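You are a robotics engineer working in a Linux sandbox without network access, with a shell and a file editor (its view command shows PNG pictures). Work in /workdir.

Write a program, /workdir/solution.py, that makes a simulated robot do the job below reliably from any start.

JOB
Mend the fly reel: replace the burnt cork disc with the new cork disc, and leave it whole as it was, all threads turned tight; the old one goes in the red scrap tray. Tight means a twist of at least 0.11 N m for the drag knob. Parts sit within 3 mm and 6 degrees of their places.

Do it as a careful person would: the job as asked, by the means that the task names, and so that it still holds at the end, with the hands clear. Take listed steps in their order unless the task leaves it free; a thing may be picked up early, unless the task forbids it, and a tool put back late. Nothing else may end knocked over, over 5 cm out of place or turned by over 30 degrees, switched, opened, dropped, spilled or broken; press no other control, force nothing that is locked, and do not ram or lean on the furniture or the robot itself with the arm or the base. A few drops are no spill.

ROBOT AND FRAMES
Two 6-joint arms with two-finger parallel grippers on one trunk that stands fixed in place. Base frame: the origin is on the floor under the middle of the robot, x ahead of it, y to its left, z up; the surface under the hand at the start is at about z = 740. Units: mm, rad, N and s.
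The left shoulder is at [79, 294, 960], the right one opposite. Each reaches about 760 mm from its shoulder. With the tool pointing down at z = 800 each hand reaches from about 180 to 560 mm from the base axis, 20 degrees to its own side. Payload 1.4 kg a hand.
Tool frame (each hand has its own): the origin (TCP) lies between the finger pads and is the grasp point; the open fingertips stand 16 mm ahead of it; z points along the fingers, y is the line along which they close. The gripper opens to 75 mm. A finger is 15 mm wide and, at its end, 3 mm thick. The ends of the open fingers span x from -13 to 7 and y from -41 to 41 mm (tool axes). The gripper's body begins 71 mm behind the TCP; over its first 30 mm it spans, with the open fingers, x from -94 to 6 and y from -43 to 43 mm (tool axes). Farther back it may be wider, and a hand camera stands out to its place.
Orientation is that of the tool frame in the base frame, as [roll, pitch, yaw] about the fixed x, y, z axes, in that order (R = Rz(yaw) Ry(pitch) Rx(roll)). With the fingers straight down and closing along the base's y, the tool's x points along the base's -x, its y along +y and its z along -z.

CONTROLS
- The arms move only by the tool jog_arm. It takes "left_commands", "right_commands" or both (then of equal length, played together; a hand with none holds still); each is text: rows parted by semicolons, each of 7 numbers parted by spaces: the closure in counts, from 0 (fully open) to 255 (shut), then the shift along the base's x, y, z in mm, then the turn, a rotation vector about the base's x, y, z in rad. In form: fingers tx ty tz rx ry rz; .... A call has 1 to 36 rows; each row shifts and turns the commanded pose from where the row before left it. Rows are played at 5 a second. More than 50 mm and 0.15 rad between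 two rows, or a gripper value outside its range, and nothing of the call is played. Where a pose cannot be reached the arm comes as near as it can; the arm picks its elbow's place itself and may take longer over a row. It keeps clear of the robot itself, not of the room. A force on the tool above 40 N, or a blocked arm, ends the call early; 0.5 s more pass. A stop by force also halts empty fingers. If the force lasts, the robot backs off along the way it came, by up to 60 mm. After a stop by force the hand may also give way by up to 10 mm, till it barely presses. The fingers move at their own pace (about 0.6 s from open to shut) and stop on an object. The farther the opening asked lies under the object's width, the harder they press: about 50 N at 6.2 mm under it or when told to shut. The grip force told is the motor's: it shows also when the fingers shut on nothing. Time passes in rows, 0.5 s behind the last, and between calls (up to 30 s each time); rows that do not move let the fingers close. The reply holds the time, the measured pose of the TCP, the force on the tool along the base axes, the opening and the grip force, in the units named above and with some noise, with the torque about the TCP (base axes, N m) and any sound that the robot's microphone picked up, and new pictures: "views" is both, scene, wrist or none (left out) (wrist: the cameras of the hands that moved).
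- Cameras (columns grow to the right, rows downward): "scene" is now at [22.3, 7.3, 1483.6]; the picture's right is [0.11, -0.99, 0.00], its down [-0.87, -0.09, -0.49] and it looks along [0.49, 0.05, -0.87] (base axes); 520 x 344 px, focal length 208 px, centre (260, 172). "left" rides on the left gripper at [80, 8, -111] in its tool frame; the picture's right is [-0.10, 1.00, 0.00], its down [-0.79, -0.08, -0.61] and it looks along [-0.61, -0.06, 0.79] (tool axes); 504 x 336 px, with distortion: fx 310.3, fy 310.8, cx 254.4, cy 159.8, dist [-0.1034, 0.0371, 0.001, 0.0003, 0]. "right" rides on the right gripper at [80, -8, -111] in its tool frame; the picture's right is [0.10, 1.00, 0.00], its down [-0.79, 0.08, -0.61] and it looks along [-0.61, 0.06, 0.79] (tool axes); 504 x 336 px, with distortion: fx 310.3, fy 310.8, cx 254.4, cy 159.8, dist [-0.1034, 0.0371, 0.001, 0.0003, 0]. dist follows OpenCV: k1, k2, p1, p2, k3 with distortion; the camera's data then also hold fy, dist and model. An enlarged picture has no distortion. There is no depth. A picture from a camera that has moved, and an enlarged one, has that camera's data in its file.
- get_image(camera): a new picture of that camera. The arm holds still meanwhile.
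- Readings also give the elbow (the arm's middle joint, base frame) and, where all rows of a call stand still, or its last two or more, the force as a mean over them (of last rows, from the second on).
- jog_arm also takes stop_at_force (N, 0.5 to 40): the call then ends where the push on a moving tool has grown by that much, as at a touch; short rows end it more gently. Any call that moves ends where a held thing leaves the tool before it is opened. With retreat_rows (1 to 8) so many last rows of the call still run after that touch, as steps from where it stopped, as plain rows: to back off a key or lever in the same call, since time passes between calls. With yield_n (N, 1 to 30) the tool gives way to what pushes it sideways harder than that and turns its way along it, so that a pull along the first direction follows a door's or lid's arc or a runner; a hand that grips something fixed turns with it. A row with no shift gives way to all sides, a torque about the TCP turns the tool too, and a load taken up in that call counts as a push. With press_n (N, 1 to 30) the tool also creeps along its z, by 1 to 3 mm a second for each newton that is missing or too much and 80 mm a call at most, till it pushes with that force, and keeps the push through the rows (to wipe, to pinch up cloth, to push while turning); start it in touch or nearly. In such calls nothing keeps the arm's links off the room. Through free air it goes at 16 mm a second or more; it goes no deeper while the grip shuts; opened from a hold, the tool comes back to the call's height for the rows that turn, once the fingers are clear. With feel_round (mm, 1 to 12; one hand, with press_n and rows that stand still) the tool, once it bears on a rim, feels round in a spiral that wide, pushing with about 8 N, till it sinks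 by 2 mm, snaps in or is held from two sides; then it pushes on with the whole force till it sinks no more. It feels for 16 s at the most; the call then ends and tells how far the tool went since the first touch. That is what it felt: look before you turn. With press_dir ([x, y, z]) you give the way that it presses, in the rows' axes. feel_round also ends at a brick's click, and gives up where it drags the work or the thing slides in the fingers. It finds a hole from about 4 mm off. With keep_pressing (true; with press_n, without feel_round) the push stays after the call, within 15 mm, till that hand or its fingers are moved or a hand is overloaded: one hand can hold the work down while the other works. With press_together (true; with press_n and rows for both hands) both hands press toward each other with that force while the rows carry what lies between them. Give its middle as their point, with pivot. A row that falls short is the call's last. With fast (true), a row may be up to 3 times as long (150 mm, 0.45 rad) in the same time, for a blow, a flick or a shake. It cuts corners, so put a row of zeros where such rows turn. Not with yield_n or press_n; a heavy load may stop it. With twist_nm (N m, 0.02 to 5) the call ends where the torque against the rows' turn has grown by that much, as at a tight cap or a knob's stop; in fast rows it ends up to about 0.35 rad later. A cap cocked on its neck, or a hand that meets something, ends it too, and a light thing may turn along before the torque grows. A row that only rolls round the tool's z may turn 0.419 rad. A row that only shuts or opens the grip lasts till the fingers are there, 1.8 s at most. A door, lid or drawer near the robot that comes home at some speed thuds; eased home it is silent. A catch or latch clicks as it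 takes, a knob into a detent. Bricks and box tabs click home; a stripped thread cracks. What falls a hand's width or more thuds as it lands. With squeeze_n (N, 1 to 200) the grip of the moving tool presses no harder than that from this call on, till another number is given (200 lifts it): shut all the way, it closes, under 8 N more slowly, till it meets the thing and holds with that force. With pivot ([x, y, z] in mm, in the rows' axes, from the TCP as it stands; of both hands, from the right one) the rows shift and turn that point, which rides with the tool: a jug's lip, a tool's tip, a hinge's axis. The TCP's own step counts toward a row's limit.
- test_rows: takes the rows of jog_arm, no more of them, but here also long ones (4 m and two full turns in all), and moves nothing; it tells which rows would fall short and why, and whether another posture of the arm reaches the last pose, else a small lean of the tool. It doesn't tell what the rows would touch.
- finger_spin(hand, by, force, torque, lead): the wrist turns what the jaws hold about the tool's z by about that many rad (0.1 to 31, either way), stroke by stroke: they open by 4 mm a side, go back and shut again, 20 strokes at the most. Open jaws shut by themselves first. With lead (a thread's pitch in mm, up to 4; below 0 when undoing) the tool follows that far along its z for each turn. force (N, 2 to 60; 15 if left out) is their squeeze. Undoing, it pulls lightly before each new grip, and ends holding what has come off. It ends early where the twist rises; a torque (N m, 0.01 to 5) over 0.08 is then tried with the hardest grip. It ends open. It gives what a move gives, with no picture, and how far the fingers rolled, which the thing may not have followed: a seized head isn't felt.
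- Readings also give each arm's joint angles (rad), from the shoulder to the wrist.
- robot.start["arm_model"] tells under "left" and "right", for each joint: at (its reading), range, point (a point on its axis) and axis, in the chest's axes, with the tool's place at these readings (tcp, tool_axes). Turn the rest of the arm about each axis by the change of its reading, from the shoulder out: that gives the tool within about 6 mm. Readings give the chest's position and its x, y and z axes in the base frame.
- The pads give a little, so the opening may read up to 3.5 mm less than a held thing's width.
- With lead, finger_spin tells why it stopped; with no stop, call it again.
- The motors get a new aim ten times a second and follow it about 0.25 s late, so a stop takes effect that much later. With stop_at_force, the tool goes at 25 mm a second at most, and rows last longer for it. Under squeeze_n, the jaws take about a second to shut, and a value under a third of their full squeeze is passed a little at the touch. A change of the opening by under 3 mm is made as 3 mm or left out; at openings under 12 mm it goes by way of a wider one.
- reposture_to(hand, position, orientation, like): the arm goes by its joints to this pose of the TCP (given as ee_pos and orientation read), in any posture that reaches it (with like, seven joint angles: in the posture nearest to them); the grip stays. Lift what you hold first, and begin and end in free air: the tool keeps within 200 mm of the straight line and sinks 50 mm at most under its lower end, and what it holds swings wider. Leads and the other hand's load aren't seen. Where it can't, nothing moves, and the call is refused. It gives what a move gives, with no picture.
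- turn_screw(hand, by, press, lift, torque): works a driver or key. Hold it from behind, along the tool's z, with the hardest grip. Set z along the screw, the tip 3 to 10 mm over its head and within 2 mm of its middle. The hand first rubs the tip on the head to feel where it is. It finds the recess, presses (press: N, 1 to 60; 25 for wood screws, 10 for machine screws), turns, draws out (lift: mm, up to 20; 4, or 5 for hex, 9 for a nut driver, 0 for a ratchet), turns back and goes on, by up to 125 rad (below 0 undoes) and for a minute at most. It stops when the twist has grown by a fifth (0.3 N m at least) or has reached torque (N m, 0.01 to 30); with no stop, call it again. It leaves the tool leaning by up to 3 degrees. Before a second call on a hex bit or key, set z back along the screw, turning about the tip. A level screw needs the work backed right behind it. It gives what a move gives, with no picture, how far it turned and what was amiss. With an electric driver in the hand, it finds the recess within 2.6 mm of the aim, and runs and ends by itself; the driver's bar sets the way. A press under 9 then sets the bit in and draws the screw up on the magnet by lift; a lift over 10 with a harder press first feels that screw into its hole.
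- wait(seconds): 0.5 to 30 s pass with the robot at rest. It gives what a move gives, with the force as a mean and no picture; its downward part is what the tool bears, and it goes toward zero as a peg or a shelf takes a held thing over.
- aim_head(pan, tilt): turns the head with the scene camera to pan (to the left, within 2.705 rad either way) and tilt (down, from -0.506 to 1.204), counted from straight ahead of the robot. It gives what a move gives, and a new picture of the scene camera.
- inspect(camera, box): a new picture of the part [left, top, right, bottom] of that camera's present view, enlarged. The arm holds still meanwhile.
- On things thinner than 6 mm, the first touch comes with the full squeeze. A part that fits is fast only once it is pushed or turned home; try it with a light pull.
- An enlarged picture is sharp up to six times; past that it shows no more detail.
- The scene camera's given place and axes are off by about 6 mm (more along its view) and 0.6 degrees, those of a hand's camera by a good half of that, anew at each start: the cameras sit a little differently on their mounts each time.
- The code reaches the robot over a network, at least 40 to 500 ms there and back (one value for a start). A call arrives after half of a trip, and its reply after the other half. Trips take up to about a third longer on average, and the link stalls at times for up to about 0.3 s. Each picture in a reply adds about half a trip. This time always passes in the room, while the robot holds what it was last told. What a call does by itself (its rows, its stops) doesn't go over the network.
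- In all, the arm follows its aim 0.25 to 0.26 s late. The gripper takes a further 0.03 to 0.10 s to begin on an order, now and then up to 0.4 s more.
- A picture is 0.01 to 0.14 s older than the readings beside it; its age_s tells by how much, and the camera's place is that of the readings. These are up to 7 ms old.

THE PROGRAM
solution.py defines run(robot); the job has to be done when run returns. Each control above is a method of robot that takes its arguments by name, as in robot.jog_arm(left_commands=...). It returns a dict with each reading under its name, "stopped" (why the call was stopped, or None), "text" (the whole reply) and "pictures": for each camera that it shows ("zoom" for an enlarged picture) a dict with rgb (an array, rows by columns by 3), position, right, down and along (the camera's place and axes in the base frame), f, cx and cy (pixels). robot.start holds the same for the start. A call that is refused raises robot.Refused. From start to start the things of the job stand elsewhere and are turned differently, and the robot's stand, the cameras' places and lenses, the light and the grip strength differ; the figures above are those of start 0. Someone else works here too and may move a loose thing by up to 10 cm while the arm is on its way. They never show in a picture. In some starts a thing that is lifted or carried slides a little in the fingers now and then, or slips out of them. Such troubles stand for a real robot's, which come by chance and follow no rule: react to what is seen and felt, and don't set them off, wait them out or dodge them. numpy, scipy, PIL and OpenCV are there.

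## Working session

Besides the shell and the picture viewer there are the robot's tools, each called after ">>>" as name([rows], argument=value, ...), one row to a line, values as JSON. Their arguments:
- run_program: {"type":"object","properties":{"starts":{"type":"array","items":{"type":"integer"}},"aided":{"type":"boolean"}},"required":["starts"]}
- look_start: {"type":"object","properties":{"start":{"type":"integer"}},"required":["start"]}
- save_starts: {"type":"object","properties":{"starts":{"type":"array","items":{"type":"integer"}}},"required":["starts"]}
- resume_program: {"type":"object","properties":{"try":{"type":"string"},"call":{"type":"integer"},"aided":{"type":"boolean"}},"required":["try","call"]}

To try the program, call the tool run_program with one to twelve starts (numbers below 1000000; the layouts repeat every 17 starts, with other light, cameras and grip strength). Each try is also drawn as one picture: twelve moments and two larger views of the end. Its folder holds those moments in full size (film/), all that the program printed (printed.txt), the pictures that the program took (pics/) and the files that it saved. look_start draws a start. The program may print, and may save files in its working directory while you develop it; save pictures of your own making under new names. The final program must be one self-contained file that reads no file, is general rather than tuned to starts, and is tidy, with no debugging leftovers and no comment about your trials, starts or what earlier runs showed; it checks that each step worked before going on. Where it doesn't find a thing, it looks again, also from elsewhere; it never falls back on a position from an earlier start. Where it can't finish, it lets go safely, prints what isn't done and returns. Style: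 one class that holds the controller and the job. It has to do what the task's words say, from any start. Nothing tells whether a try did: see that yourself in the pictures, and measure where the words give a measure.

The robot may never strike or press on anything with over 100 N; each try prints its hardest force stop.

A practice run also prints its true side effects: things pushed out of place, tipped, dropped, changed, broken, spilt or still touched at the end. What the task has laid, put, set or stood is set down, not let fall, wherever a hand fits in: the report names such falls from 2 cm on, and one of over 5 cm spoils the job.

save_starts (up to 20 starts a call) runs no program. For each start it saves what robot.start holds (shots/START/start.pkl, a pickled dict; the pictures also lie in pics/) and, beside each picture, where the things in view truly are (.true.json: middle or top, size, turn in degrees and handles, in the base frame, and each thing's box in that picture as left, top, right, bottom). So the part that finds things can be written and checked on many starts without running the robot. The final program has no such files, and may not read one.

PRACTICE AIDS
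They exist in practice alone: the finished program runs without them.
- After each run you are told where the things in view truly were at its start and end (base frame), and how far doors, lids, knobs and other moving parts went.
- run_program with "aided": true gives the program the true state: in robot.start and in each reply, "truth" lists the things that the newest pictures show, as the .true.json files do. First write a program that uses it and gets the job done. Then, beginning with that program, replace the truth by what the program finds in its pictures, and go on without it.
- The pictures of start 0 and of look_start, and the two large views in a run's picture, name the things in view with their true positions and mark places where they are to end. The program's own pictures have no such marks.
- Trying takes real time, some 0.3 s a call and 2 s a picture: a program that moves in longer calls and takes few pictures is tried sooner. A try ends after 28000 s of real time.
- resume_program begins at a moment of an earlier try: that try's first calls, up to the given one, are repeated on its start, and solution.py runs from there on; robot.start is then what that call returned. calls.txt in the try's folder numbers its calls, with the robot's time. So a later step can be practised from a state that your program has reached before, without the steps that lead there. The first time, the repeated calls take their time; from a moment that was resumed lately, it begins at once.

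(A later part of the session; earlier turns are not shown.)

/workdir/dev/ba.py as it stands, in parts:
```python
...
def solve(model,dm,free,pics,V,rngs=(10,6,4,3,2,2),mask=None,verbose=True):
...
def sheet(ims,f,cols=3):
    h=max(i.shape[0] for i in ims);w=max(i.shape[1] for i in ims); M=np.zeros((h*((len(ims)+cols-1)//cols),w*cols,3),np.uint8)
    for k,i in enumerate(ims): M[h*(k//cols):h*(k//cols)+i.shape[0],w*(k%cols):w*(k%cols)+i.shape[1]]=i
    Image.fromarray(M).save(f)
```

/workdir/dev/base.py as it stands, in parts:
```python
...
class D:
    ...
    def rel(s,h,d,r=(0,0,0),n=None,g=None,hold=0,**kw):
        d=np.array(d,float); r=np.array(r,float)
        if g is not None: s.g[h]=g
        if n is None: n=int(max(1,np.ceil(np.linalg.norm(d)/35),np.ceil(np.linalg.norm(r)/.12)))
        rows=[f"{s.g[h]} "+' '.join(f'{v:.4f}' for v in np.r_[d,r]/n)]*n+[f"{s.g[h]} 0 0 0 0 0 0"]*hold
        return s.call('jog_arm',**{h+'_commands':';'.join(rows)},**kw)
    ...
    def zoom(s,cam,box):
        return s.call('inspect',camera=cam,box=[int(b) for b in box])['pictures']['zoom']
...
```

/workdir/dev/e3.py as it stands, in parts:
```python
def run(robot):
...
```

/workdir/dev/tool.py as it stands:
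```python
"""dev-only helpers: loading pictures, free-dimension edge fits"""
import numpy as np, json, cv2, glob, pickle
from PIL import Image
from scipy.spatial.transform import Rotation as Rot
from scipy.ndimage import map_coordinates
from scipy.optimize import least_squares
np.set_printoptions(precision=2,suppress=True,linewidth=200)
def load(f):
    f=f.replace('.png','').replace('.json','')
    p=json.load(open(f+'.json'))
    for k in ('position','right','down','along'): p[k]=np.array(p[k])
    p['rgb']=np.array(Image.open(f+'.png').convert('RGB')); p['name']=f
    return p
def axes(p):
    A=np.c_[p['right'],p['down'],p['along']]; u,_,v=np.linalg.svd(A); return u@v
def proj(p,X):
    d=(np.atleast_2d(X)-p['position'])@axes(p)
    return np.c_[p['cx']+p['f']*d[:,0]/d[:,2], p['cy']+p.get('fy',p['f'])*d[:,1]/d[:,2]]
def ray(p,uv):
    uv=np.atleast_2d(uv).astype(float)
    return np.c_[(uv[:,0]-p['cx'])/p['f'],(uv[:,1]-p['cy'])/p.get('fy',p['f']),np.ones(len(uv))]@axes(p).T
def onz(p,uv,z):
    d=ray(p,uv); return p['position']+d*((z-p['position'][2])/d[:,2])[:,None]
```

```bash
cd /workdir; cat > dev/cal.py <<'E'
from tool import *
import sys
def fk(m,q):
    R=np.eye(3); t=np.zeros(3); ax=[];pt=[]
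    for a,p,dq in zip(m['axis'],m['point'],np.array(q)-m['at']):
        a=np.array(a);p=np.array(p)
        if not a.any(): continue
        a=a/np.linalg.norm(a)
        ax.append(R@a);pt.append(R@p+t+[0,0,960])
        Q=Rot.from_rotvec(a*dq).as_matrix(); t=t+R@(p-Q@p); R=R@Q
    u,_,v=np.linalg.svd(np.array(m['tool_axes']).T)
    return R@np.array(m['tcp'])+t+[0,0,960],R@u@v,np.array(ax),np.array(pt)
if __name__=='__main__':
  for s in (0,2,3,9,11):
    C=pickle.load(open(f'/workdir/runs/005_start{s}/cal.pkl','rb'))
    for h in ('left','right'):
        O=[o for o in C['out'] if o['h']==h]; m=C['model'][h]
        D=[]
        for o in O:
            q=np.array(o['o'][h+'_joint angles']); p,R,ax,pt=fk(m,q)
            E=C['R0']@o['R'].T; A,cp=o['cam']
            D.append(dict(q=q,p=p,R=R,ax=ax,pt=pt,A=A,cp=cp,Ro=A.T@o['R'],to=A.T@(o['t']-cp),fe=p-o['o'][h+'_ee_pos'],E=E))
        print(s,h,'fk err',np.mean([d['fe'] for d in D],0),np.std([d['fe'] for d in D],0))
        def res(x,mode):
            r=[]
            for d in D:
                dq=x[:6].copy()
                if mode:
                    tq=np.cross(d['p']-d['R'][:,2]*110-d['R'][:,0]*44-d['pt'],[0,0,-1]); dq+=x[15:21]*(tq*d['ax']).sum(1)/300
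                R=np.eye(3);t=np.zeros(3)
                for a,p,e in zip(d['ax'],d['pt'],dq):
                    Q=Rot.from_rotvec(a*e).as_matrix(); t=t+R@(p-Q@p); R=R@Q
                A=R@d['A']@Rot.from_rotvec(x[6:9]).as_matrix(); cp=R@(d['cp']+d['R']@x[9:12])+t
                r.append(np.r_[A@d['to']+cp-C['c']-[x[12],x[13],0],3*np.degrees(Rot.from_matrix(A@d['Ro']@(C['R0']@Rot.from_euler('z',x[14]).as_matrix()).T).as_rotvec())])
            return np.r_[np.ravel(r),.4*x/np.r_[[.05]*6,[.005]*3,[3]*3,.3,.3,.005,[.02]*6]]
        for mode in (0,1):
            r=least_squares(res,np.zeros(21),args=(mode,),loss='soft_l1'); x=r.x; F=r.fun[:-21].reshape(-1,6)
            print('   dq',np.degrees(x[:6]),'mr',np.degrees(x[6:9]),'mt',x[9:12],'flex',np.degrees(x[15:]) if mode else '','rms',F.std(0)/[1,1,1,3,3,3])
        if s==0 and h=='left': print(F/[1,1,1,3,3,3])
E
cd dev; python3 cal.py
```

```text
0 left fk err [-0.02 -0.02  0.02] [0.25 0.25 0.2 ]
   dq [-0.11 -0.58  0.85 -3.84 -0.13  2.38] mr [-0.05  0.31  0.14] mt [-0.72  1.25 -0.93] flex  rms [0.71 0.56 0.73 0.14 0.11 0.16]
   dq [ 0.37 -4.29  3.39 -4.05 -0.14  2.49] mr [-0.15  0.34  0.15] mt [-0.46  1.26  1.73] flex [ 0.    1.75 -1.32  1.37  5.19 -0.  ] rms [0.79 0.62 0.43 0.17 0.12 0.17]
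[[-0.58 -0.65 -0.34  0.    0.11 -0.13]
 [ 0.16 -0.11  0.04  0.16 -0.06  0.04]
 [ 0.1   0.05  0.05  0.16  0.05  0.1 ]
 [ 0.21  0.67 -0.3  -0.07  0.05  0.32]
 [-1.36 -1.12 -0.14  0.19  0.12 -0.15]
 [-0.83 -1.16 -0.31  0.19  0.03 -0.24]
 [-0.4  -0.96  0.   -0.02  0.04 -0.18]
 [-0.65 -0.37  0.43 -0.13  0.19 -0.18]
 [ 0.07  0.42  0.44  0.22  0.03  0.04]
 [ 0.18  0.18  0.6  -0.19  0.16 -0.23]
 [ 1.38  1.09  0.07  0.14 -0.11  0.27]
 [ 0.91  0.31 -0.14  0.05  0.03  0.09]
 [ 1.11  0.13  0.08 -0.01  0.12 -0.02]
 [ 1.98 -0.55  0.04  0.09  0.34 -0.08]
 [ 0.15 -0.32  0.41  0.03  0.03 -0.09]
 [-0.49 -0.07 -0.31 -0.11 -0.1   0.14]
 [-0.98 -1.   -0.33 -0.3  -0.13  0.07]
 [ 0.85  0.36 -0.11 -0.03  0.07  0.1 ]
 [-0.21 -0.39 -0.37  0.08  0.17  0.1 ]
 [ 0.24  0.23  1.6   0.08 -0.01 -0.23]
 [-0.49  0.17 -0.17 -0.09 -0.22  0.34]
 [ 0.8   1.02  0.17 -0.54  0.21 -0.23]
 [ 0.6   0.34 -0.14 -0.02  0.09  0.08]]
0 right fk err [ 0.08 -0.09  0.03] [0.26 0.24 0.28]
   dq [ 0.   -0.16  0.53 -1.51 -0.64  1.22] mr [ 0.18 -0.48 -0.35] mt [ 7.26  0.14 -3.16] flex  rms [0.7  0.63 0.53 0.13 0.14 0.17]
   dq [ 0.11 -1.93  1.67 -1.48 -0.65  1.23] mr [ 0.15 -0.49 -0.36] mt [ 7.28  0.15 -0.86] flex [ 0.    0.74 -0.57  0.8   4.95 -0.  ] rms [0.67 0.63 0.47 0.14 0.13 0.17]
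2 left fk err [0.   0.07 0.01] [0.27 0.23 0.22]
   dq [-0.92 -0.06  0.66  0.08 -0.89  2.11] mr [0.08 0.06 0.07] mt [-0.61 -1.16 -4.25] flex  rms [0.57 0.52 0.39 0.18 0.17 0.24]
   dq [-0.93 -0.18  1.11  0.46 -0.89  2.07] mr [0.06 0.07 0.07] mt [-0.48 -1.19 -2.57] flex [-0.    0.07 -1.02  2.35  0.75 -0.  ] rms [0.57 0.5  0.43 0.14 0.12 0.24]
2 right fk err [-0.05 -0.04 -0.01] [0.26 0.27 0.33]
   dq [-0.49  0.5   0.09  0.98  1.78 -0.99] mr [ 0.08 -0.04 -0.08] mt [-3.54  1.05 -1.03] flex  rms [0.63 0.53 0.65 0.16 0.17 0.2 ]
   dq [-0.28  2.91 -1.58  1.68  1.78 -0.93] mr [ 0.11 -0.05 -0.08] mt [-3.61  1.09 -0.34] flex [-0.   -1.18  0.18  1.96 -2.18 -0.  ] rms [0.61 0.59 0.46 0.13 0.15 0.2 ]
3 left fk err [ 0.16 -0.05  0.14] [0.26 0.34 0.27]
   dq [ 1.43 -1.03  1.97 -2.97  2.43  0.6 ] mr [-0.37  0.03  0.03] mt [ 4.47 -0.24 -3.97] flex  rms [0.67 0.54 0.63 0.2  0.18 0.19]
   dq [ 1.44 -2.21  2.21 -2.84  2.43  0.63] mr [-0.39  0.04  0.03] mt [ 4.47 -0.27 -2.91] flex [ 0.    0.72 -0.21  0.97  1.87 -0.  ] rms [0.64 0.53 0.52 0.23 0.16 0.19]
3 right fk err [-0.04  0.14  0.04] [0.22 0.24 0.22]
   dq [ 1.19 -0.94  1.51 -3.64  0.08 -3.41] mr [-0.52 -0.23 -0.22] mt [ 4.08 -0.68 -2.43] flex  rms [0.85 0.53 0.75 0.16 0.14 0.15]
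   dq [ 1.55 -3.65  2.67 -3.71  0.09 -3.29] mr [-0.57 -0.24 -0.23] mt [ 4.09 -0.7  -0.89] flex [ 0.    1.47 -0.37  1.14  3.55 -0.01] rms [0.88 0.55 0.54 0.2  0.17 0.16]
9 left fk err [ 0.14 -0.    0.03] [0.27 0.23 0.26]
   dq [-0.71  0.17  0.37  0.41  0.63  1.08] mr [0.17 0.63 0.44] mt [ 3.28 -1.82 -2.12] flex  rms [0.63 0.63 0.6  0.21 0.26 0.17]
   dq [-0.69  1.18 -0.31  0.7   0.62  1.1 ] mr [0.17 0.63 0.45] mt [ 3.37 -1.82 -1.44] flex [-0.   -0.61  0.21  1.14 -1.56  0.  ] rms [0.6  0.58 0.51 0.18 0.25 0.17]
9 right fk err [-0.02  0.    0.14] [0.32 0.29 0.25]
   dq [-1.2   1.13 -0.41  2.06  0.3  -3.93] mr [-0.09 -0.14 -0.08] mt [ 2.09 -2.11 -5.85] flex  rms [0.79 0.88 1.34 0.2  0.12 0.17]
   dq [-1.26  4.28 -1.92  2.76  0.31 -4.09] mr [-0.05 -0.12 -0.08] mt [ 2.11 -1.98 -4.89] flex [ 0.   -1.77 -0.08  1.45 -1.16  0.  ] rms [0.83 0.95 1.1  0.21 0.11 0.17]
11 left fk err [0.01 0.02 0.08] [0.24 0.29 0.21]
   dq [-0.46  0.41  0.57  2.4   1.53  3.37] mr [-0.14  0.08  0.07] mt [ 6.6  -1.41 -0.54] flex  rms [0.74 0.68 0.6  0.18 0.2  0.19]
   dq [-0.96  2.9  -1.64  3.25  1.52  3.32] mr [-0.09  0.09  0.08] mt [ 6.4  -1.57  0.36] flex [-0.   -1.09  0.34  2.26 -0.68  0.  ] rms [0.81 0.86 0.49 0.17 0.17 0.19]
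11 right fk err [-0.04 -0.05 -0.06] [0.27 0.23 0.23]
   dq [ 1.08 -0.34  0.96 -1.57  2.31 -0.04] mr [-0.3   0.12  0.04] mt [ 4.15  1.31 -5.51] flex  rms [0.64 0.62 0.69 0.15 0.2  0.19]
   dq [ 1.08 -0.61  1.3  -1.33  2.31 -0.06] mr [-0.32  0.12  0.04] mt [ 4.21  1.33 -4.28] flex [ 0.    0.15 -0.66  1.51  1.06  0.  ] rms [0.65 0.62 0.7  0.13 0.16 0.19]
```

```bash
cd /workdir
cat > dev/fing.py <<'E'
from tool import *
from ba import sheet
MT={(0,'left'):([-0.05,0.31,0.14],[-0.72,1.25,-0.93]),(0,'right'):([0.18,-0.48,-0.35],[7.26,.14,-3.16]),(3,'left'):([-.37,.03,.03],[4.47,-.24,-3.97]),(2,'right'):([.08,-.04,-.08],[-3.54,1.05,-1.03])}
ims=[]
for (s,h),(mr,mt) in MT.items():
    L=pickle.load(open(f'/workdir/runs/005_start{s}/log.pkl','rb')); F=sorted(glob.glob(f'/workdir/runs/005_start{s}/pics/*zoom.png'))
    Z=[i for i,l in enumerate(L) if l[1]=='inspect']
    for i,f in zip(Z,F):
        if L[i][2]['camera']==h and L[i][2]['box'][0]==130:
            o=L[i-1][3]; p=load(f); R=Rot.from_euler('xyz',o[h+'_orientation']).as_matrix(); t=np.array(o[h+'_ee_pos']); g=o[h+'_finger_gap']
            A=R.T@axes(p); c=R.T@(p['position']-t)
            if g>70: print(s,h,c,A.T.round(4).tolist())
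            A=A@Rot.from_rotvec(np.radians(mr)).as_matrix(); p.update(position=c+mt,right=A[:,0],down=A[:,1],along=A[:,2])
            im=p['rgb'].copy()
            for sg in (-1,1):
                for x,z in ((6,16),(-4,16),(0,0),(6,0),(-13,0),(6,-20)):
                    u=proj(p,[x,sg*g/2,z])[0]; cv2.circle(im,(int(u[0]),int(u[1])),2,(255,0,255) if x else (0,255,0),-1)
            ims.append(im)
sheet(ims,'/tmp/a.png')
E
cd dev; python3 fing.py
```

```text
0 left [  80.45    7.88 -111.09] [[-0.0966, 0.9953, 0.0003], [-0.7861, -0.0761, -0.6134], [-0.6105, -0.0595, 0.7898]]
0 right [  80.38   -8.06 -111.6 ] [[0.0979, 0.9952, -0.0005], [-0.7869, 0.0771, -0.6123], [-0.6093, 0.0603, 0.7906]]
3 left [  80.18    7.48 -110.97] [[-0.0961, 0.9954, -0.0008], [-0.7861, -0.0764, -0.6133], [-0.6105, -0.0583, 0.7898]]
2 right [  80.39   -8.21 -111.59] [[0.0986, 0.9951, -0.0002], [-0.7866, 0.0778, -0.6125], [-0.6095, 0.0605, 0.7905]]
```

View /tmp/a.png

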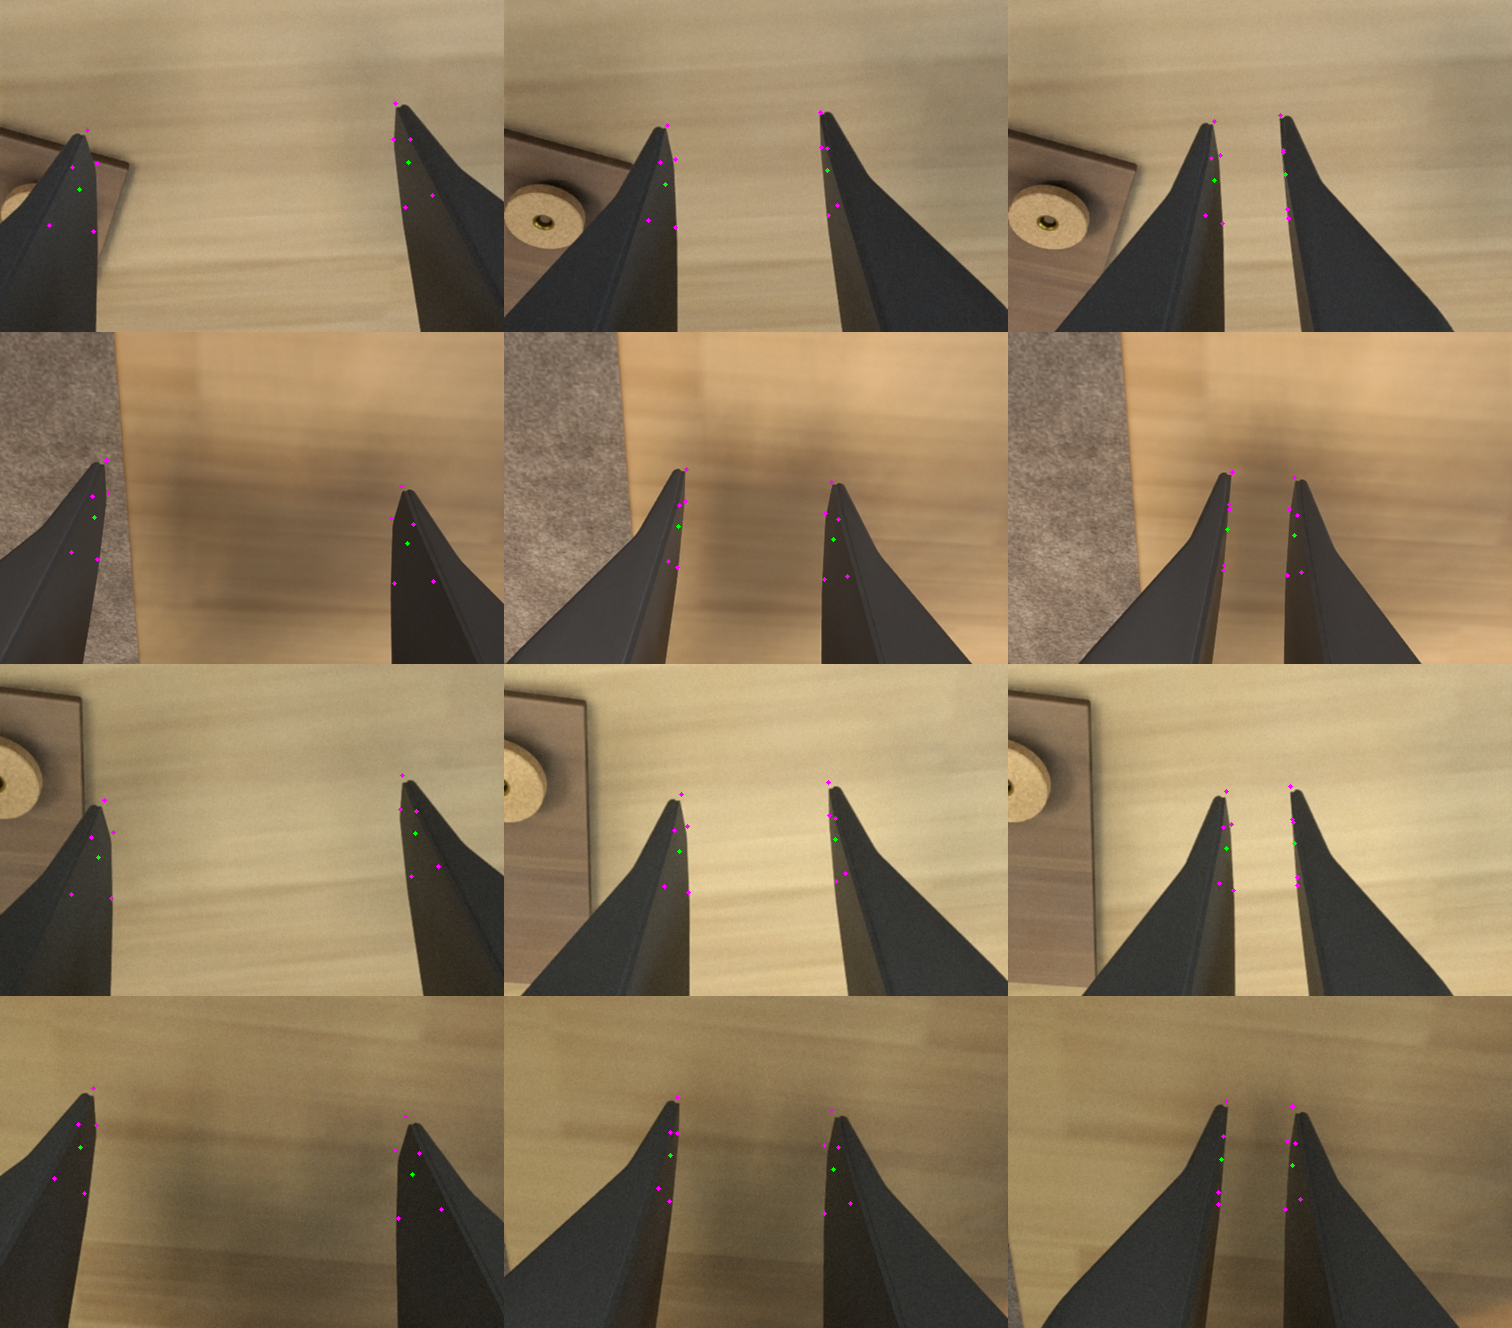

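```bash
cd /workdir/dev; cat > fing2.py <<'E'
from tool import *
from ba import sheet
import re,subprocess
txt=subprocess.run(['python3','cal.py'],capture_output=True,text=True).stdout.split('\n')
MT={}
for i,l in enumerate(txt):
    if 'fk err' in l:
        s,h=l.split()[:2]; g=re.findall(r'\[([^\]]*)\]',txt[i+1]); MT[int(s),h]=np.r_[np.radians(np.array(g[1].split(),float)),np.array(g[2].split(),float)]
CAM={'left':(np.array([80.3,7.8,-111.3]),np.array([[-0.097,0.9953,0],[-0.7864,-0.0766,-0.613],[-0.610,-0.0595,0.790]]).T)}
CAM['right']=(CAM['left'][0]*[1,-1,1],CAM['left'][1]*np.array([[-1,1,1],[1,-1,-1],[-1,1,1]]))
P=[]; rel={'left':[],'right':[]}
for k,((s,h),m) in enumerate(MT.items()):
    L=pickle.load(open(f'/workdir/runs/005_start{s}/log.pkl','rb')); F=sorted(glob.glob(f'/workdir/runs/005_start{s}/pics/*zoom.png'))
    Z=[i for i,l in enumerate(L) if l[1]=='inspect']
    for i,f in zip(Z,F):
        if L[i][2]['camera']!=h: continue
        o=L[i-1][3]; p=load(f); R=Rot.from_euler('xyz',o[h+'_orientation']).as_matrix(); t=np.array(o[h+'_ee_pos'])
        rel[h].append(np.r_[R.T@(p['position']-t),(R.T@axes(p)).T.ravel()])
        if L[i][2]['box'][0]==130:
            im=cv2.GaussianBlur(np.sqrt(p['rgb'].astype(np.float32)*255),(0,0),.8)
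            p.update(k=k,h=h,gap=o[h+'_finger_gap'],g=(cv2.Sobel(im,-1,1,0)/8,cv2.Sobel(im,-1,0,1)/8)); P.append(p)
np.set_printoptions(precision=4)
for h in rel:
    m=np.median(rel[h],0); print(h,m,np.std(rel[h],0)[:6]); CAM[h]=(m[:3],m[3:].reshape(3,3).T)
np.set_printoptions(precision=2)
V0=np.array([[-32,0,-25],[-4.5,0,15.5],[5.3,0,15.5],[5.3,1,16],[5.3,2.6,15.3],[6,9.5,-5],[6,30,-32.]]); M0=np.array(list(MT.values()))
N=[14,8,2,2,14,14]
def uvs(p,V,M):
    c,A=CAM[p['h']]; m=M[p['k']]; A=A@Rot.from_rotvec(m[:3]).as_matrix(); out=[];nn=[]
    for sg in(-1,1):
        W=V*[1,sg,1]+[0,sg*p['gap']/2,0]; d=(W-c-m[3:])@A; u=d[:,:2]/d[:,2:]*p['f']+[p['cx'],p['cy']]
        for a,b,n in zip(u[:-1],u[1:],N):
            out.append(a+(b-a)*((np.arange(n)+.5)/n)[:,None]); t=(b-a)/np.linalg.norm(b-a); nn.append(np.tile([-t[1]*sg,t[0]*sg],(n,1)))
    return np.vstack(out),np.vstack(nn)
V=V0.copy();M=M0.copy()
for rng in (20,14,8,5,3,2):
    T=[]
    for p in P:
        uv,n=uvs(p,V,M); s=np.arange(-rng,rng+.01,.25); X=(uv[:,None]+s[None,:,None]*n[:,None]-.5).astype(np.float32)
        gx,gy=[cv2.remap(g,X[...,0],X[...,1],cv2.INTER_CUBIC) for g in p['g']]
        gn=abs((gx*n[:,None,0,None]+gy*n[:,None,1,None]).sum(2)); k=gn.argmax(1)
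        T.append((uv+s[k][:,None]*n,n,(gn.max(1)>15)&(uv[:,1]<328)&(uv[:,0]>4)&(uv[:,0]<500)&(p['gap']>20)))
    def res(x):
        v=x[:21].reshape(7,3); m=x[21:].reshape(-1,6)
        return np.concatenate([((uvs(p,v,m)[0]-t[0])*t[1]).sum(1)[t[2]] for p,t in zip(P,T)]+[((v-V0)*[.1,.1,.1]).ravel(),v[:3,1]*10,((m-M0)/[.002,.002,.002,.8,.5,1.2]*.5).ravel()])
    r=least_squares(res,np.r_[V.ravel(),M.ravel()],loss='soft_l1',f_scale=.5,x_scale='jac',max_nfev=15); V=r.x[:21].reshape(7,3); M=r.x[21:].reshape(-1,6)
    print(np.median(abs(r.fun)))
print(V); print(np.c_[np.degrees(M[:,:3]),M[:,3:],(M-M0)[:,3:]]); print([p['gap'] for p in P[:6]])
ims=[]
for p in P[:2]+P[3:5]:
    im=cv2.resize(p['rgb'],None,fx=1.5,fy=1.5)
    for u in uvs(p,V,M)[0]*1.5: cv2.circle(im,(int(u[0]),int(u[1])),1,(255,0,255),-1)
    ims.append(im)
sheet(ims,'/tmp/a.png',2)
E
python3 fing2.py
```

```text
left [  80.3546    7.8396 -110.9558   -0.0973    0.9953   -0.0008   -0.7868   -0.0775   -0.6123   -0.6095   -0.0589    0.7906] [0.2459 0.2171 0.2103 0.0009 0.0001 0.0011]
right [  80.5096   -8.0905 -111.3373    0.0978    0.9952    0.0003   -0.7866    0.0773   -0.6126   -0.6097    0.0597    0.7904] [0.348  0.3069 0.1945 0.0009 0.0001 0.0011]
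0.30646442460404283
0.19870809608750223
0.1196064199039888
0.10682232737903945
0.12436032668580739
0.14020838789776124
[[ -6.41   0.04  13.55]
 [ -6.44  -0.1   13.13]
 [  4.68   0.09  14.42]
 [  5.76   0.04  13.57]
 [  6.18   2.6   14.51]
 [  6.4    7.52 -13.34]
 [  6.72  15.85 -33.86]]
[[-0.04  0.24  0.14 -0.81  1.64 -1.77 -0.09  0.39 -0.84]
 [ 0.25 -0.5  -0.3   6.72  0.4  -3.57 -0.54  0.26 -0.41]
 [ 0.01 -0.02  0.09 -0.16 -0.23 -4.13  0.45  0.93  0.12]
 [ 0.03  0.04 -0.14 -3.25  0.36 -0.72  0.29 -0.69  0.31]
 [-0.37  0.14 -0.37  4.47 -0.21 -4.09  0.    0.03 -0.12]
 [-0.39 -0.38 -0.02  3.44 -0.34 -2.45 -0.64  0.34 -0.02]
 [ 0.23  0.42  0.34  3.26 -0.59 -2.28 -0.02  1.23 -0.16]
 [-0.19 -0.21 -0.07  2.19 -2.1  -3.71  0.1   0.01  2.14]
 [-0.16  0.07  0.    6.87 -1.43 -0.03  0.27 -0.02  0.51]
 [-0.34  0.02  0.32  4.06  1.52 -5.65 -0.09  0.21 -0.14]]
[75.1, 37.1, 16.0, 75.1, 37.1, 16.0]
```

View /tmp/a.png

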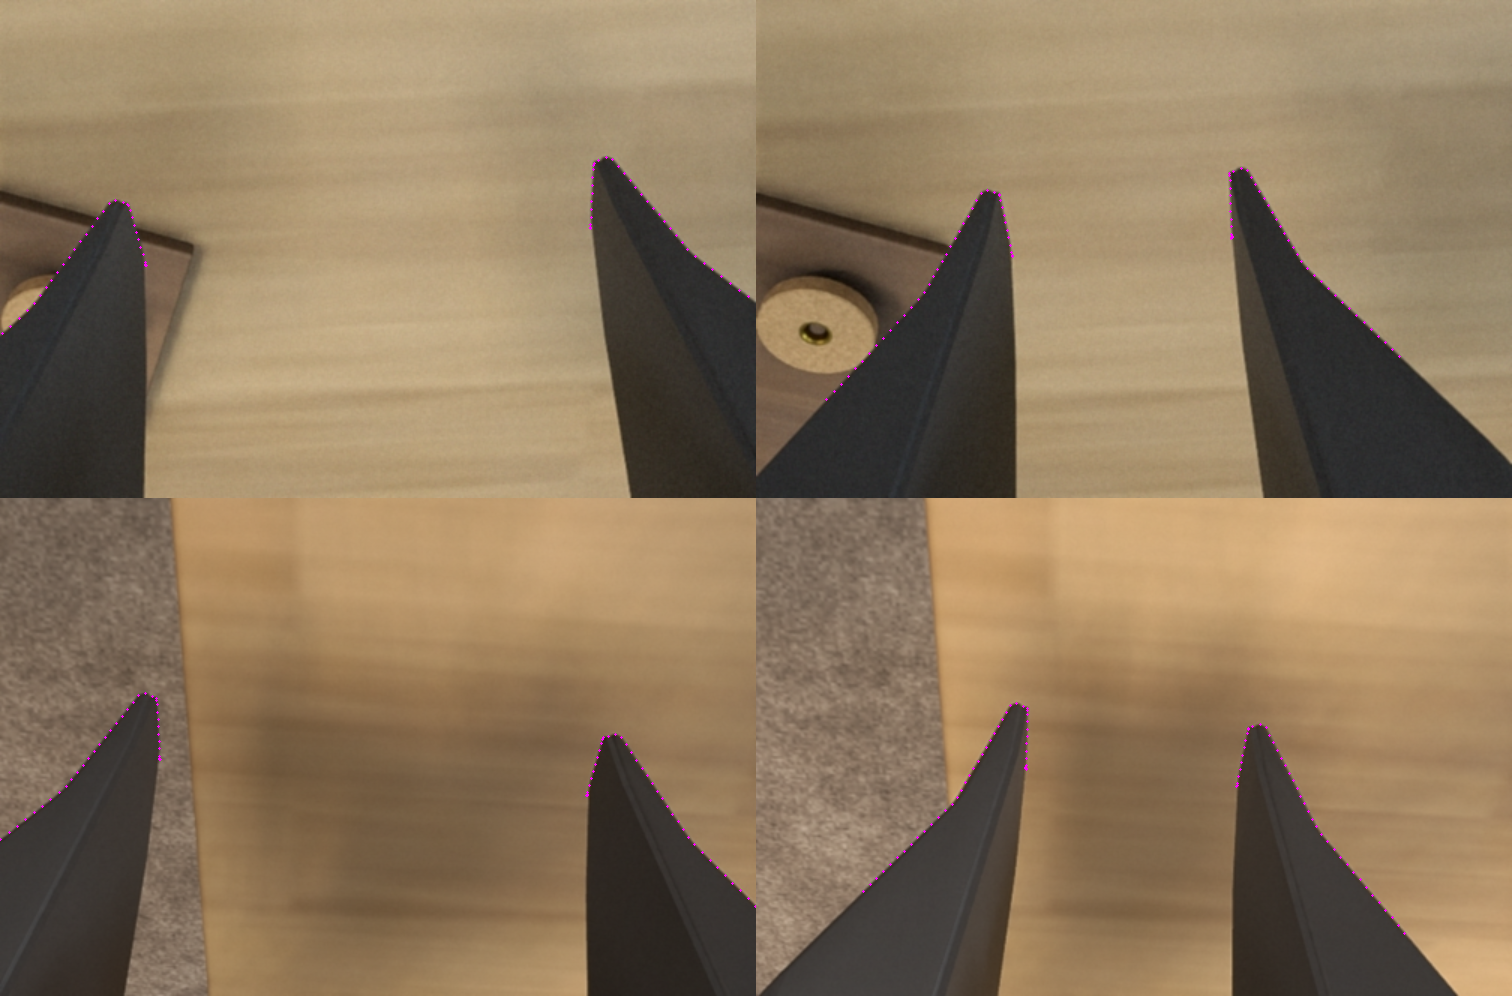

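```bash
cd /workdir/dev
cat > fric.py <<'E'
from cal import *
def ik(m,p,R,q):
    q=np.array(q,float); I=[0,1,3,4,5,6]
    for _ in range(30):
        a,b,ax,pt=fk(m,q); e=np.r_[p-a,Rot.from_matrix(R@b.T).as_rotvec()*200]
        J=np.c_[np.cross(ax,a-pt),ax*200].T; q[I]+=np.linalg.solve(J.T@J+np.eye(6)*1,J.T@e)
    return q
np.set_printoptions(precision=1)
for run,h in (('005_start0','left'),('003_start0','left')):
    L=pickle.load(open(f'/workdir/runs/{run}/log.pkl','rb')); m=L[0][3]['arm_model'][h]
    p=np.array(L[0][3][h+'_ee_pos']); R=Rot.from_euler('xyz',L[0][3][h+'_orientation']).as_matrix(); q0=np.array(L[0][3][h+'_joint angles'])
    for n,name,kw,o in L[1:60]:
        if name=='jog_arm' and h+'_commands' in kw:
            for r in kw[h+'_commands'].split(';'):
                v=np.array(r.split(),float); p=p+v[1:4]; R=Rot.from_rotvec(v[4:]).as_matrix()@R
            qr=ik(m,np.array(o[h+'_ee_pos']),Rot.from_euler('xyz',o[h+'_orientation']).as_matrix(),o[h+'_joint angles']); qc=ik(m,p,R,qr)
            if n<34 or run[:3]=='005': print(n,'dq',np.delete(qc-q0,2)*1000,'\tlag',np.delete(qc-qr,2)*1000,'\tpos',p-o[h+'_ee_pos'])
            q0=qc
E
python3 fric.py | cut -c1-170
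```

```text
2 dq [-1005.1  -132.7    -3.7   124.7    13.7 -1003.5] 	lag [ 3.3  5.7 -6.2  5.3 -2.6  1.4] 	pos [ 1.2 -0.8 -0. ]
3 dq [1445.9  771.6 -799.2   22.2  -21.4  692.8] 	lag [ 1.7 12.5 -8.2  7.   1.1  2.8] 	pos [-0.9 -0.1 -3.2]
4 dq [   3.7  -39.6  325.6 -276.     5.7    6.7] 	lag [ 2.6  8.3 -7.3  3.4  4.7  4.7] 	pos [-0.1 -0.6 -1.7]
6 dq [-35.1 -21.9  32.3 -15.6   1.3 465.9] 	lag [-3.1 -4.4 -0.6 -0.7 -1.2  4. ] 	pos [1.4 0.1 1.9]
8 dq [-31.8 -63.1  96.4 -44.9  -0.9 473.2] 	lag [-1.1 -5.9 -1.   1.5  4.1  6.8] 	pos [1.3 0.2 2.5]
10 dq [-13.2 -77.1 131.3 -50.8   4.6 587.4] 	lag [-0.1 -2.9 -7.7  7.1  4.1  4.4] 	pos [ 1.4 -0.2  2.9]
12 dq [  13.9   77.4 -135.8   55.    -4.6 -589.1] 	lag [ 1.4  7.9 -7.9  4.3 -2.5 -3. ] 	pos [-0.4 -0.9 -1.3]
14 dq [  31.6   61.6  -91.2   39.9   -1.8 -477.4] 	lag [  2.8  15.2 -18.9  10.1   3.   -5.5] 	pos [ 0.5 -1.1 -1.9]
16 dq [  36.5   22.2  -37.8   15.3    5.5 -467.5] 	lag [ 2.2  3.2 -4.5  3.9 -0.3 -3.1] 	pos [-0.6 -0.6 -0.2]
18 dq [  34.2  -28.6   44.4  -18.    -4.1 -462.8] 	lag [ 2.8 -4.7 -2.4  0.8  3.  -3.5] 	pos [ 0.5 -1.2  2.5]
20 dq [  26.7  -57.1   89.6  -41.7   -1.3 -474.3] 	lag [ 1.5 -2.4 -2.2 -3.5  0.8 -0.8] 	pos [ 0.9 -1.7  1.4]
22 dq [  13.3  -74.7  134.4  -60.    -3.4 -582.6] 	lag [ 0.8 -2.2 -6.3  3.  -0.6 -1.5] 	pos [ 0.8 -1.5  2.4]
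24 dq [ -22.4  102.6 -183.    83.3    6.6  777.7] 	lag [-4.7  4.5 -3.4  2.1  1.   5.1] 	pos [ 1.2  1.6 -1. ]
26 dq [-61.3  48.2 -72.1  30.8  -4.5 750.7] 	lag [-4.6  1.3 -2.7  4.1  0.1  1.2] 	pos [1.  1.7 0.2]
28 dq [   1.2  -25.3 -158.7  184.1    1.6   -2.8] 	lag [-2.3 -7.3 -5.2  1.4  0.7 -0.5] 	pos [ 1.8 -0.1  4.1]
30 dq [    2.4  1095.1 -2299.   1287.9     0.9    -1.6] 	lag [   -0.5   982.5 -2013.1  1087.4     2.6     0.4] 	pos [ 5.6 -4.3 12.6]
32 dq [    1.6  -965.4  2223.1 -1285.7     1.6     0.9] 	lag [  -0.4   98.5 -253.9  196.2    4.2   -0.4] 	pos [ 8.8 -6.9 20.3]
34 dq [   0.1 -394.2  671.1 -594.9    1.5   -1. ] 	lag [   2.7   36.7 -143.8  147.9    5.5   -1.2] 	pos [ 6.1 -5.8 18.9]
36 dq [   3.5 -217.   421.7 -454.6    2.1   -0.6] 	lag [   1.1   16.5 -124.8  152.2    0.1   -1.9] 	pos [ 6.5 -6.5 17.5]
38 dq [   -2.2   601.1 -1096.7  1048.8    -6.8    -1.1] 	lag [  -0.7  110.1 -255.1  195.9    1.1    2.2] 	pos [ 7.5 -6.4 15.9]
40 dq [-158.    88.5 -123.4  101.1 -335.3 -179.6] 	lag [   6.9  120.5 -279.6  209.3    4.7   -9.8] 	pos [ 6.6 -6.5 16.2]
42 dq [313.2  -7.4  12.1  -6.8 669.  365.6] 	lag [  -3.2  115.7 -272.2  206.1   -2.6   13.9] 	pos [ 5.8 -6.8 16.7]
44 dq [-332.2 -413.2  725.2 -603.7 -715.1 -384.3] 	lag [   8.2   34.9 -144.6  146.3    9.3  -12.4] 	pos [ 6.8 -6.  19.6]
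46 dq [357.8  -9.3   5.2  -3.5 773.  398.1] 	lag [  -7.4   50.  -155.3  157.4   -9.4   10.4] 	pos [ 5.8 -5.9 16.3]
48 dq [-179.9  346.6 -622.4  518.3 -389.1 -198.7] 	lag [  -0.6  101.8 -239.3  183.9    0.4   -4.5] 	pos [ 7.  -5.9 15.5]
50 dq [    -2.3 -12927.8  25147.  -12224.      -1.4     -3.1] 	lag [    -0.9 -12873.9  25349.9 -12427.4      2.1     -3.7] 	pos [ 9.5 -7.7 56. ]
51 dq [ -1400.1  12187.9 -24756.8  12559.8     31.3   -649.5] 	lag [  58.6   94.6 -337.9  284.5   30.4   59.5] 	pos [10.9 -8.  58.2]
52 dq [ 134.8   84.9  284.8 -362.2   -7.6  138.2] 	lag [  49.1   22.6 -242.4  259.5   25.1   50.4] 	pos [11.3 -7.8 55.1]
53 dq [ 0. -0.  0.  0.  0.  0.] 	lag [  48.8   22.5 -242.7  260.9   23.4   50.1] 	pos [11.2 -8.1 55.2]
55 dq [-0.  0. -0.  0.  0. -0.] 	lag [  49.3   22.3 -245.8  265.9   24.5   50.6] 	pos [11.  -8.2 56.1]
57 dq [0. 0. 0. 0. 0. 0.] 	lag [  49.    22.1 -247.2  267.5   24.5   50.3] 	pos [11.  -8.1 56.5]
59 dq [   0.    65.4 -492.9  427.5    0.     0. ] 	lag [  46.6  121.8 -393.5  308.3   24.4   47.9] 	pos [11.4 -6.9 58.8]
2 dq [ 443.   622.9 -631.1  -10.2   -3.  -306.6] 	lag [ 0.6  7.3 -9.6  4.6  1.7  1.6] 	pos [ 0.5 -0.5 -0.8]
3 dq [ 0. -0.  0. -0.  0.  0.] 	lag [  0.4   9.3 -12.2   7.1   1.7  -0.6] 	pos [ 0.5 -0.3 -1. ]
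4 dq [0. 0. 0. 0. 0. 0.] 	lag [  0.4   9.3 -12.2   7.1   1.7  -0.6] 	pos [ 0.5 -0.3 -1. ]
5 dq [-1.4  4.2 -7.6  3.4  0.  -1.4] 	lag [  0.3   9.1 -10.6   5.7   1.7  -0.7] 	pos [ 0.5 -0.2 -1.3]
6 dq [-1.4  4.2 -7.7  3.5  0.  -1.4] 	lag [ 1.5  6.6 -5.3  2.9  1.7  2.5] 	pos [-0.3 -0.4 -1.5]
7 dq [-1.4  4.3 -7.8  3.5  0.  -1.4] 	lag [ 0.5  5.4 -4.   2.8  1.7  1.5] 	pos [-0.1  0.1 -1.3]
8 dq [-1.4  4.3 -7.9  3.6  0.  -1.4] 	lag [-1.7  9.2 -9.6  5.6  1.7 -0.7] 	pos [ 0.9  0.6 -1.6]
9 dq [-1.4  4.4 -8.   3.6  0.  -1.4] 	lag [-1.2  5.6 -2.5  0.1  1.7  0.8] 	pos [ 0.6  0.5 -1.8]
10 dq [-1.4  4.4 -8.1  3.7  0.  -1.4] 	lag [-2.2  3.5 -1.1  0.8  1.7 -0.2] 	pos [ 0.7  1.1 -1.2]
11 dq [ 1.4 -4.4  8.1 -3.7 -0.   1.4] 	lag [-0.3  1.1  4.8 -0.7  1.7  1.7] 	pos [-0.6  1.  -1.5]
12 dq [ 1.4 -4.4  8.  -3.6 -0.   1.4] 	lag [ 0.6 -1.9 -1.8  0.9  1.7  3.6] 	pos [ 0.2 -0.4  1.2]
13 dq [ 1.4 -4.3  7.9 -3.6 -0.   1.4] 	lag [ 0.5 -4.5  4.  -1.3  1.7  4.5] 	pos [-0.3  0.1  1. ]
14 dq [ 1.4 -4.3  7.8 -3.5 -0.   1.4] 	lag [-1.6 -7.2  8.5 -3.1  1.7  4.4] 	pos [-0.   1.1  1.1]
15 dq [ 1.4 -4.2  7.7 -3.5 -0.   1.4] 	lag [  1.9 -12.1  13.2  -6.    1.7   7.9] 	pos [-1.2 -0.1  2. ]
16 dq [ 1.4 -4.2  7.6 -3.4 -0.   1.4] 	lag [ 1.6 -7.8  6.6 -3.6  1.7  7.6] 	pos [-0.6 -0.5  1.7]
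17 dq [ 1.4 -4.1  7.5 -3.4 -0.   1.4] 	lag [ 2.4 -9.3  5.3 -2.9  1.7  6.4] 	pos [-0.6 -0.9  2.6]
18 dq [ 1.4 -4.1  7.4 -3.3 -0.   1.4] 	lag [ 2.5 -6.   0.5 -1.3  1.7  6.5] 	pos [-0.2 -1.3  2.3]
19 dq [-1.4  4.1 -7.4  3.3  0.  -1.4] 	lag [ 1.4 -5.2  5.2 -5.8  1.7  5.4] 	pos [-0.  -0.8  0.8]
20 dq [-1.4  4.1 -7.5  3.4  0.  -1.4] 	lag [ 0.5 -0.3 -2.6 -1.   1.7  3.5] 	pos [ 0.6 -0.7  0.6]
21 dq [-1.5 -3.9  7.  -3.2  0.  -1.5] 	lag [ 0.8 -3.4  4.  -4.4  1.7  3.8] 	pos [ 0.1 -0.4  0.4]
22 dq [-1.5 -3.8  6.9 -3.1  0.  -1.5] 	lag [-0.6 -6.1  5.2 -3.8  1.7  2.4] 	pos [0.4 0.2 1.3]
23 dq [-1.5 -3.8  6.9 -3.1  0.  -1.5] 	lag [-0.8 -7.3  5.8 -5.2  1.7  2.1] 	pos [0.7 0.1 1.6]
24 dq [-1.5 -3.8  6.8 -3.   0.  -1.5] 	lag [-1.8 -8.1  6.  -4.7  1.7  1.2] 	pos [0.9 0.5 1.9]
25 dq [-1.5 -3.7  6.7 -3.   0.  -1.5] 	lag [ -2.2 -10.2   7.4  -4.    1.6   0.8] 	pos [0.8 0.9 2.5]
26 dq [-1.6 -3.7  6.7 -3.   0.  -1.6] 	lag [-2.4 -9.1  4.5 -2.3  1.6  0.6] 	pos [1.  0.8 2.7]
27 dq [ 1.6  3.7 -6.7  3.  -0.   1.6] 	lag [-0.7 -7.8  1.  -2.1  1.6  2.3] 	pos [ 1.  -0.3  2.9]
28 dq [ 1.5  3.7 -6.7  3.  -0.   1.5] 	lag [-0.  -4.  -0.4 -0.5  1.7  4. ] 	pos [ 0.5 -0.3  1.7]
29 dq [ 1.5  3.8 -6.8  3.  -0.   1.5] 	lag [ 0.7  0.2 -4.   1.   1.7  4.7] 	pos [ 0.4 -0.7  0.8]
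30 dq [ 1.5  3.8 -6.9  3.1 -0.   1.5] 	lag [ 1.1  3.4 -3.8  2.6  1.7  7.1] 	pos [-0.3 -0.4 -0.5]
31 dq [ 1.5  3.8 -6.9  3.1 -0.   1.5] 	lag [ 2.1  4.9 -4.   2.3  1.7  7.1] 	pos [-0.6 -0.7 -1.1]
32 dq [ 1.5  3.9 -7.   3.2 -0.   1.5] 	lag [ 1.5  3.5  0.1 -0.5  1.7  6.4] 	pos [-0.6 -0.3 -1.5]
33 dq [ 1.5  3.9 -7.1  3.2 -0.   1.5] 	lag [ 2.   4.2 -2.3  1.3  1.7  7. ] 	pos [-0.7 -0.6 -1.2]
```

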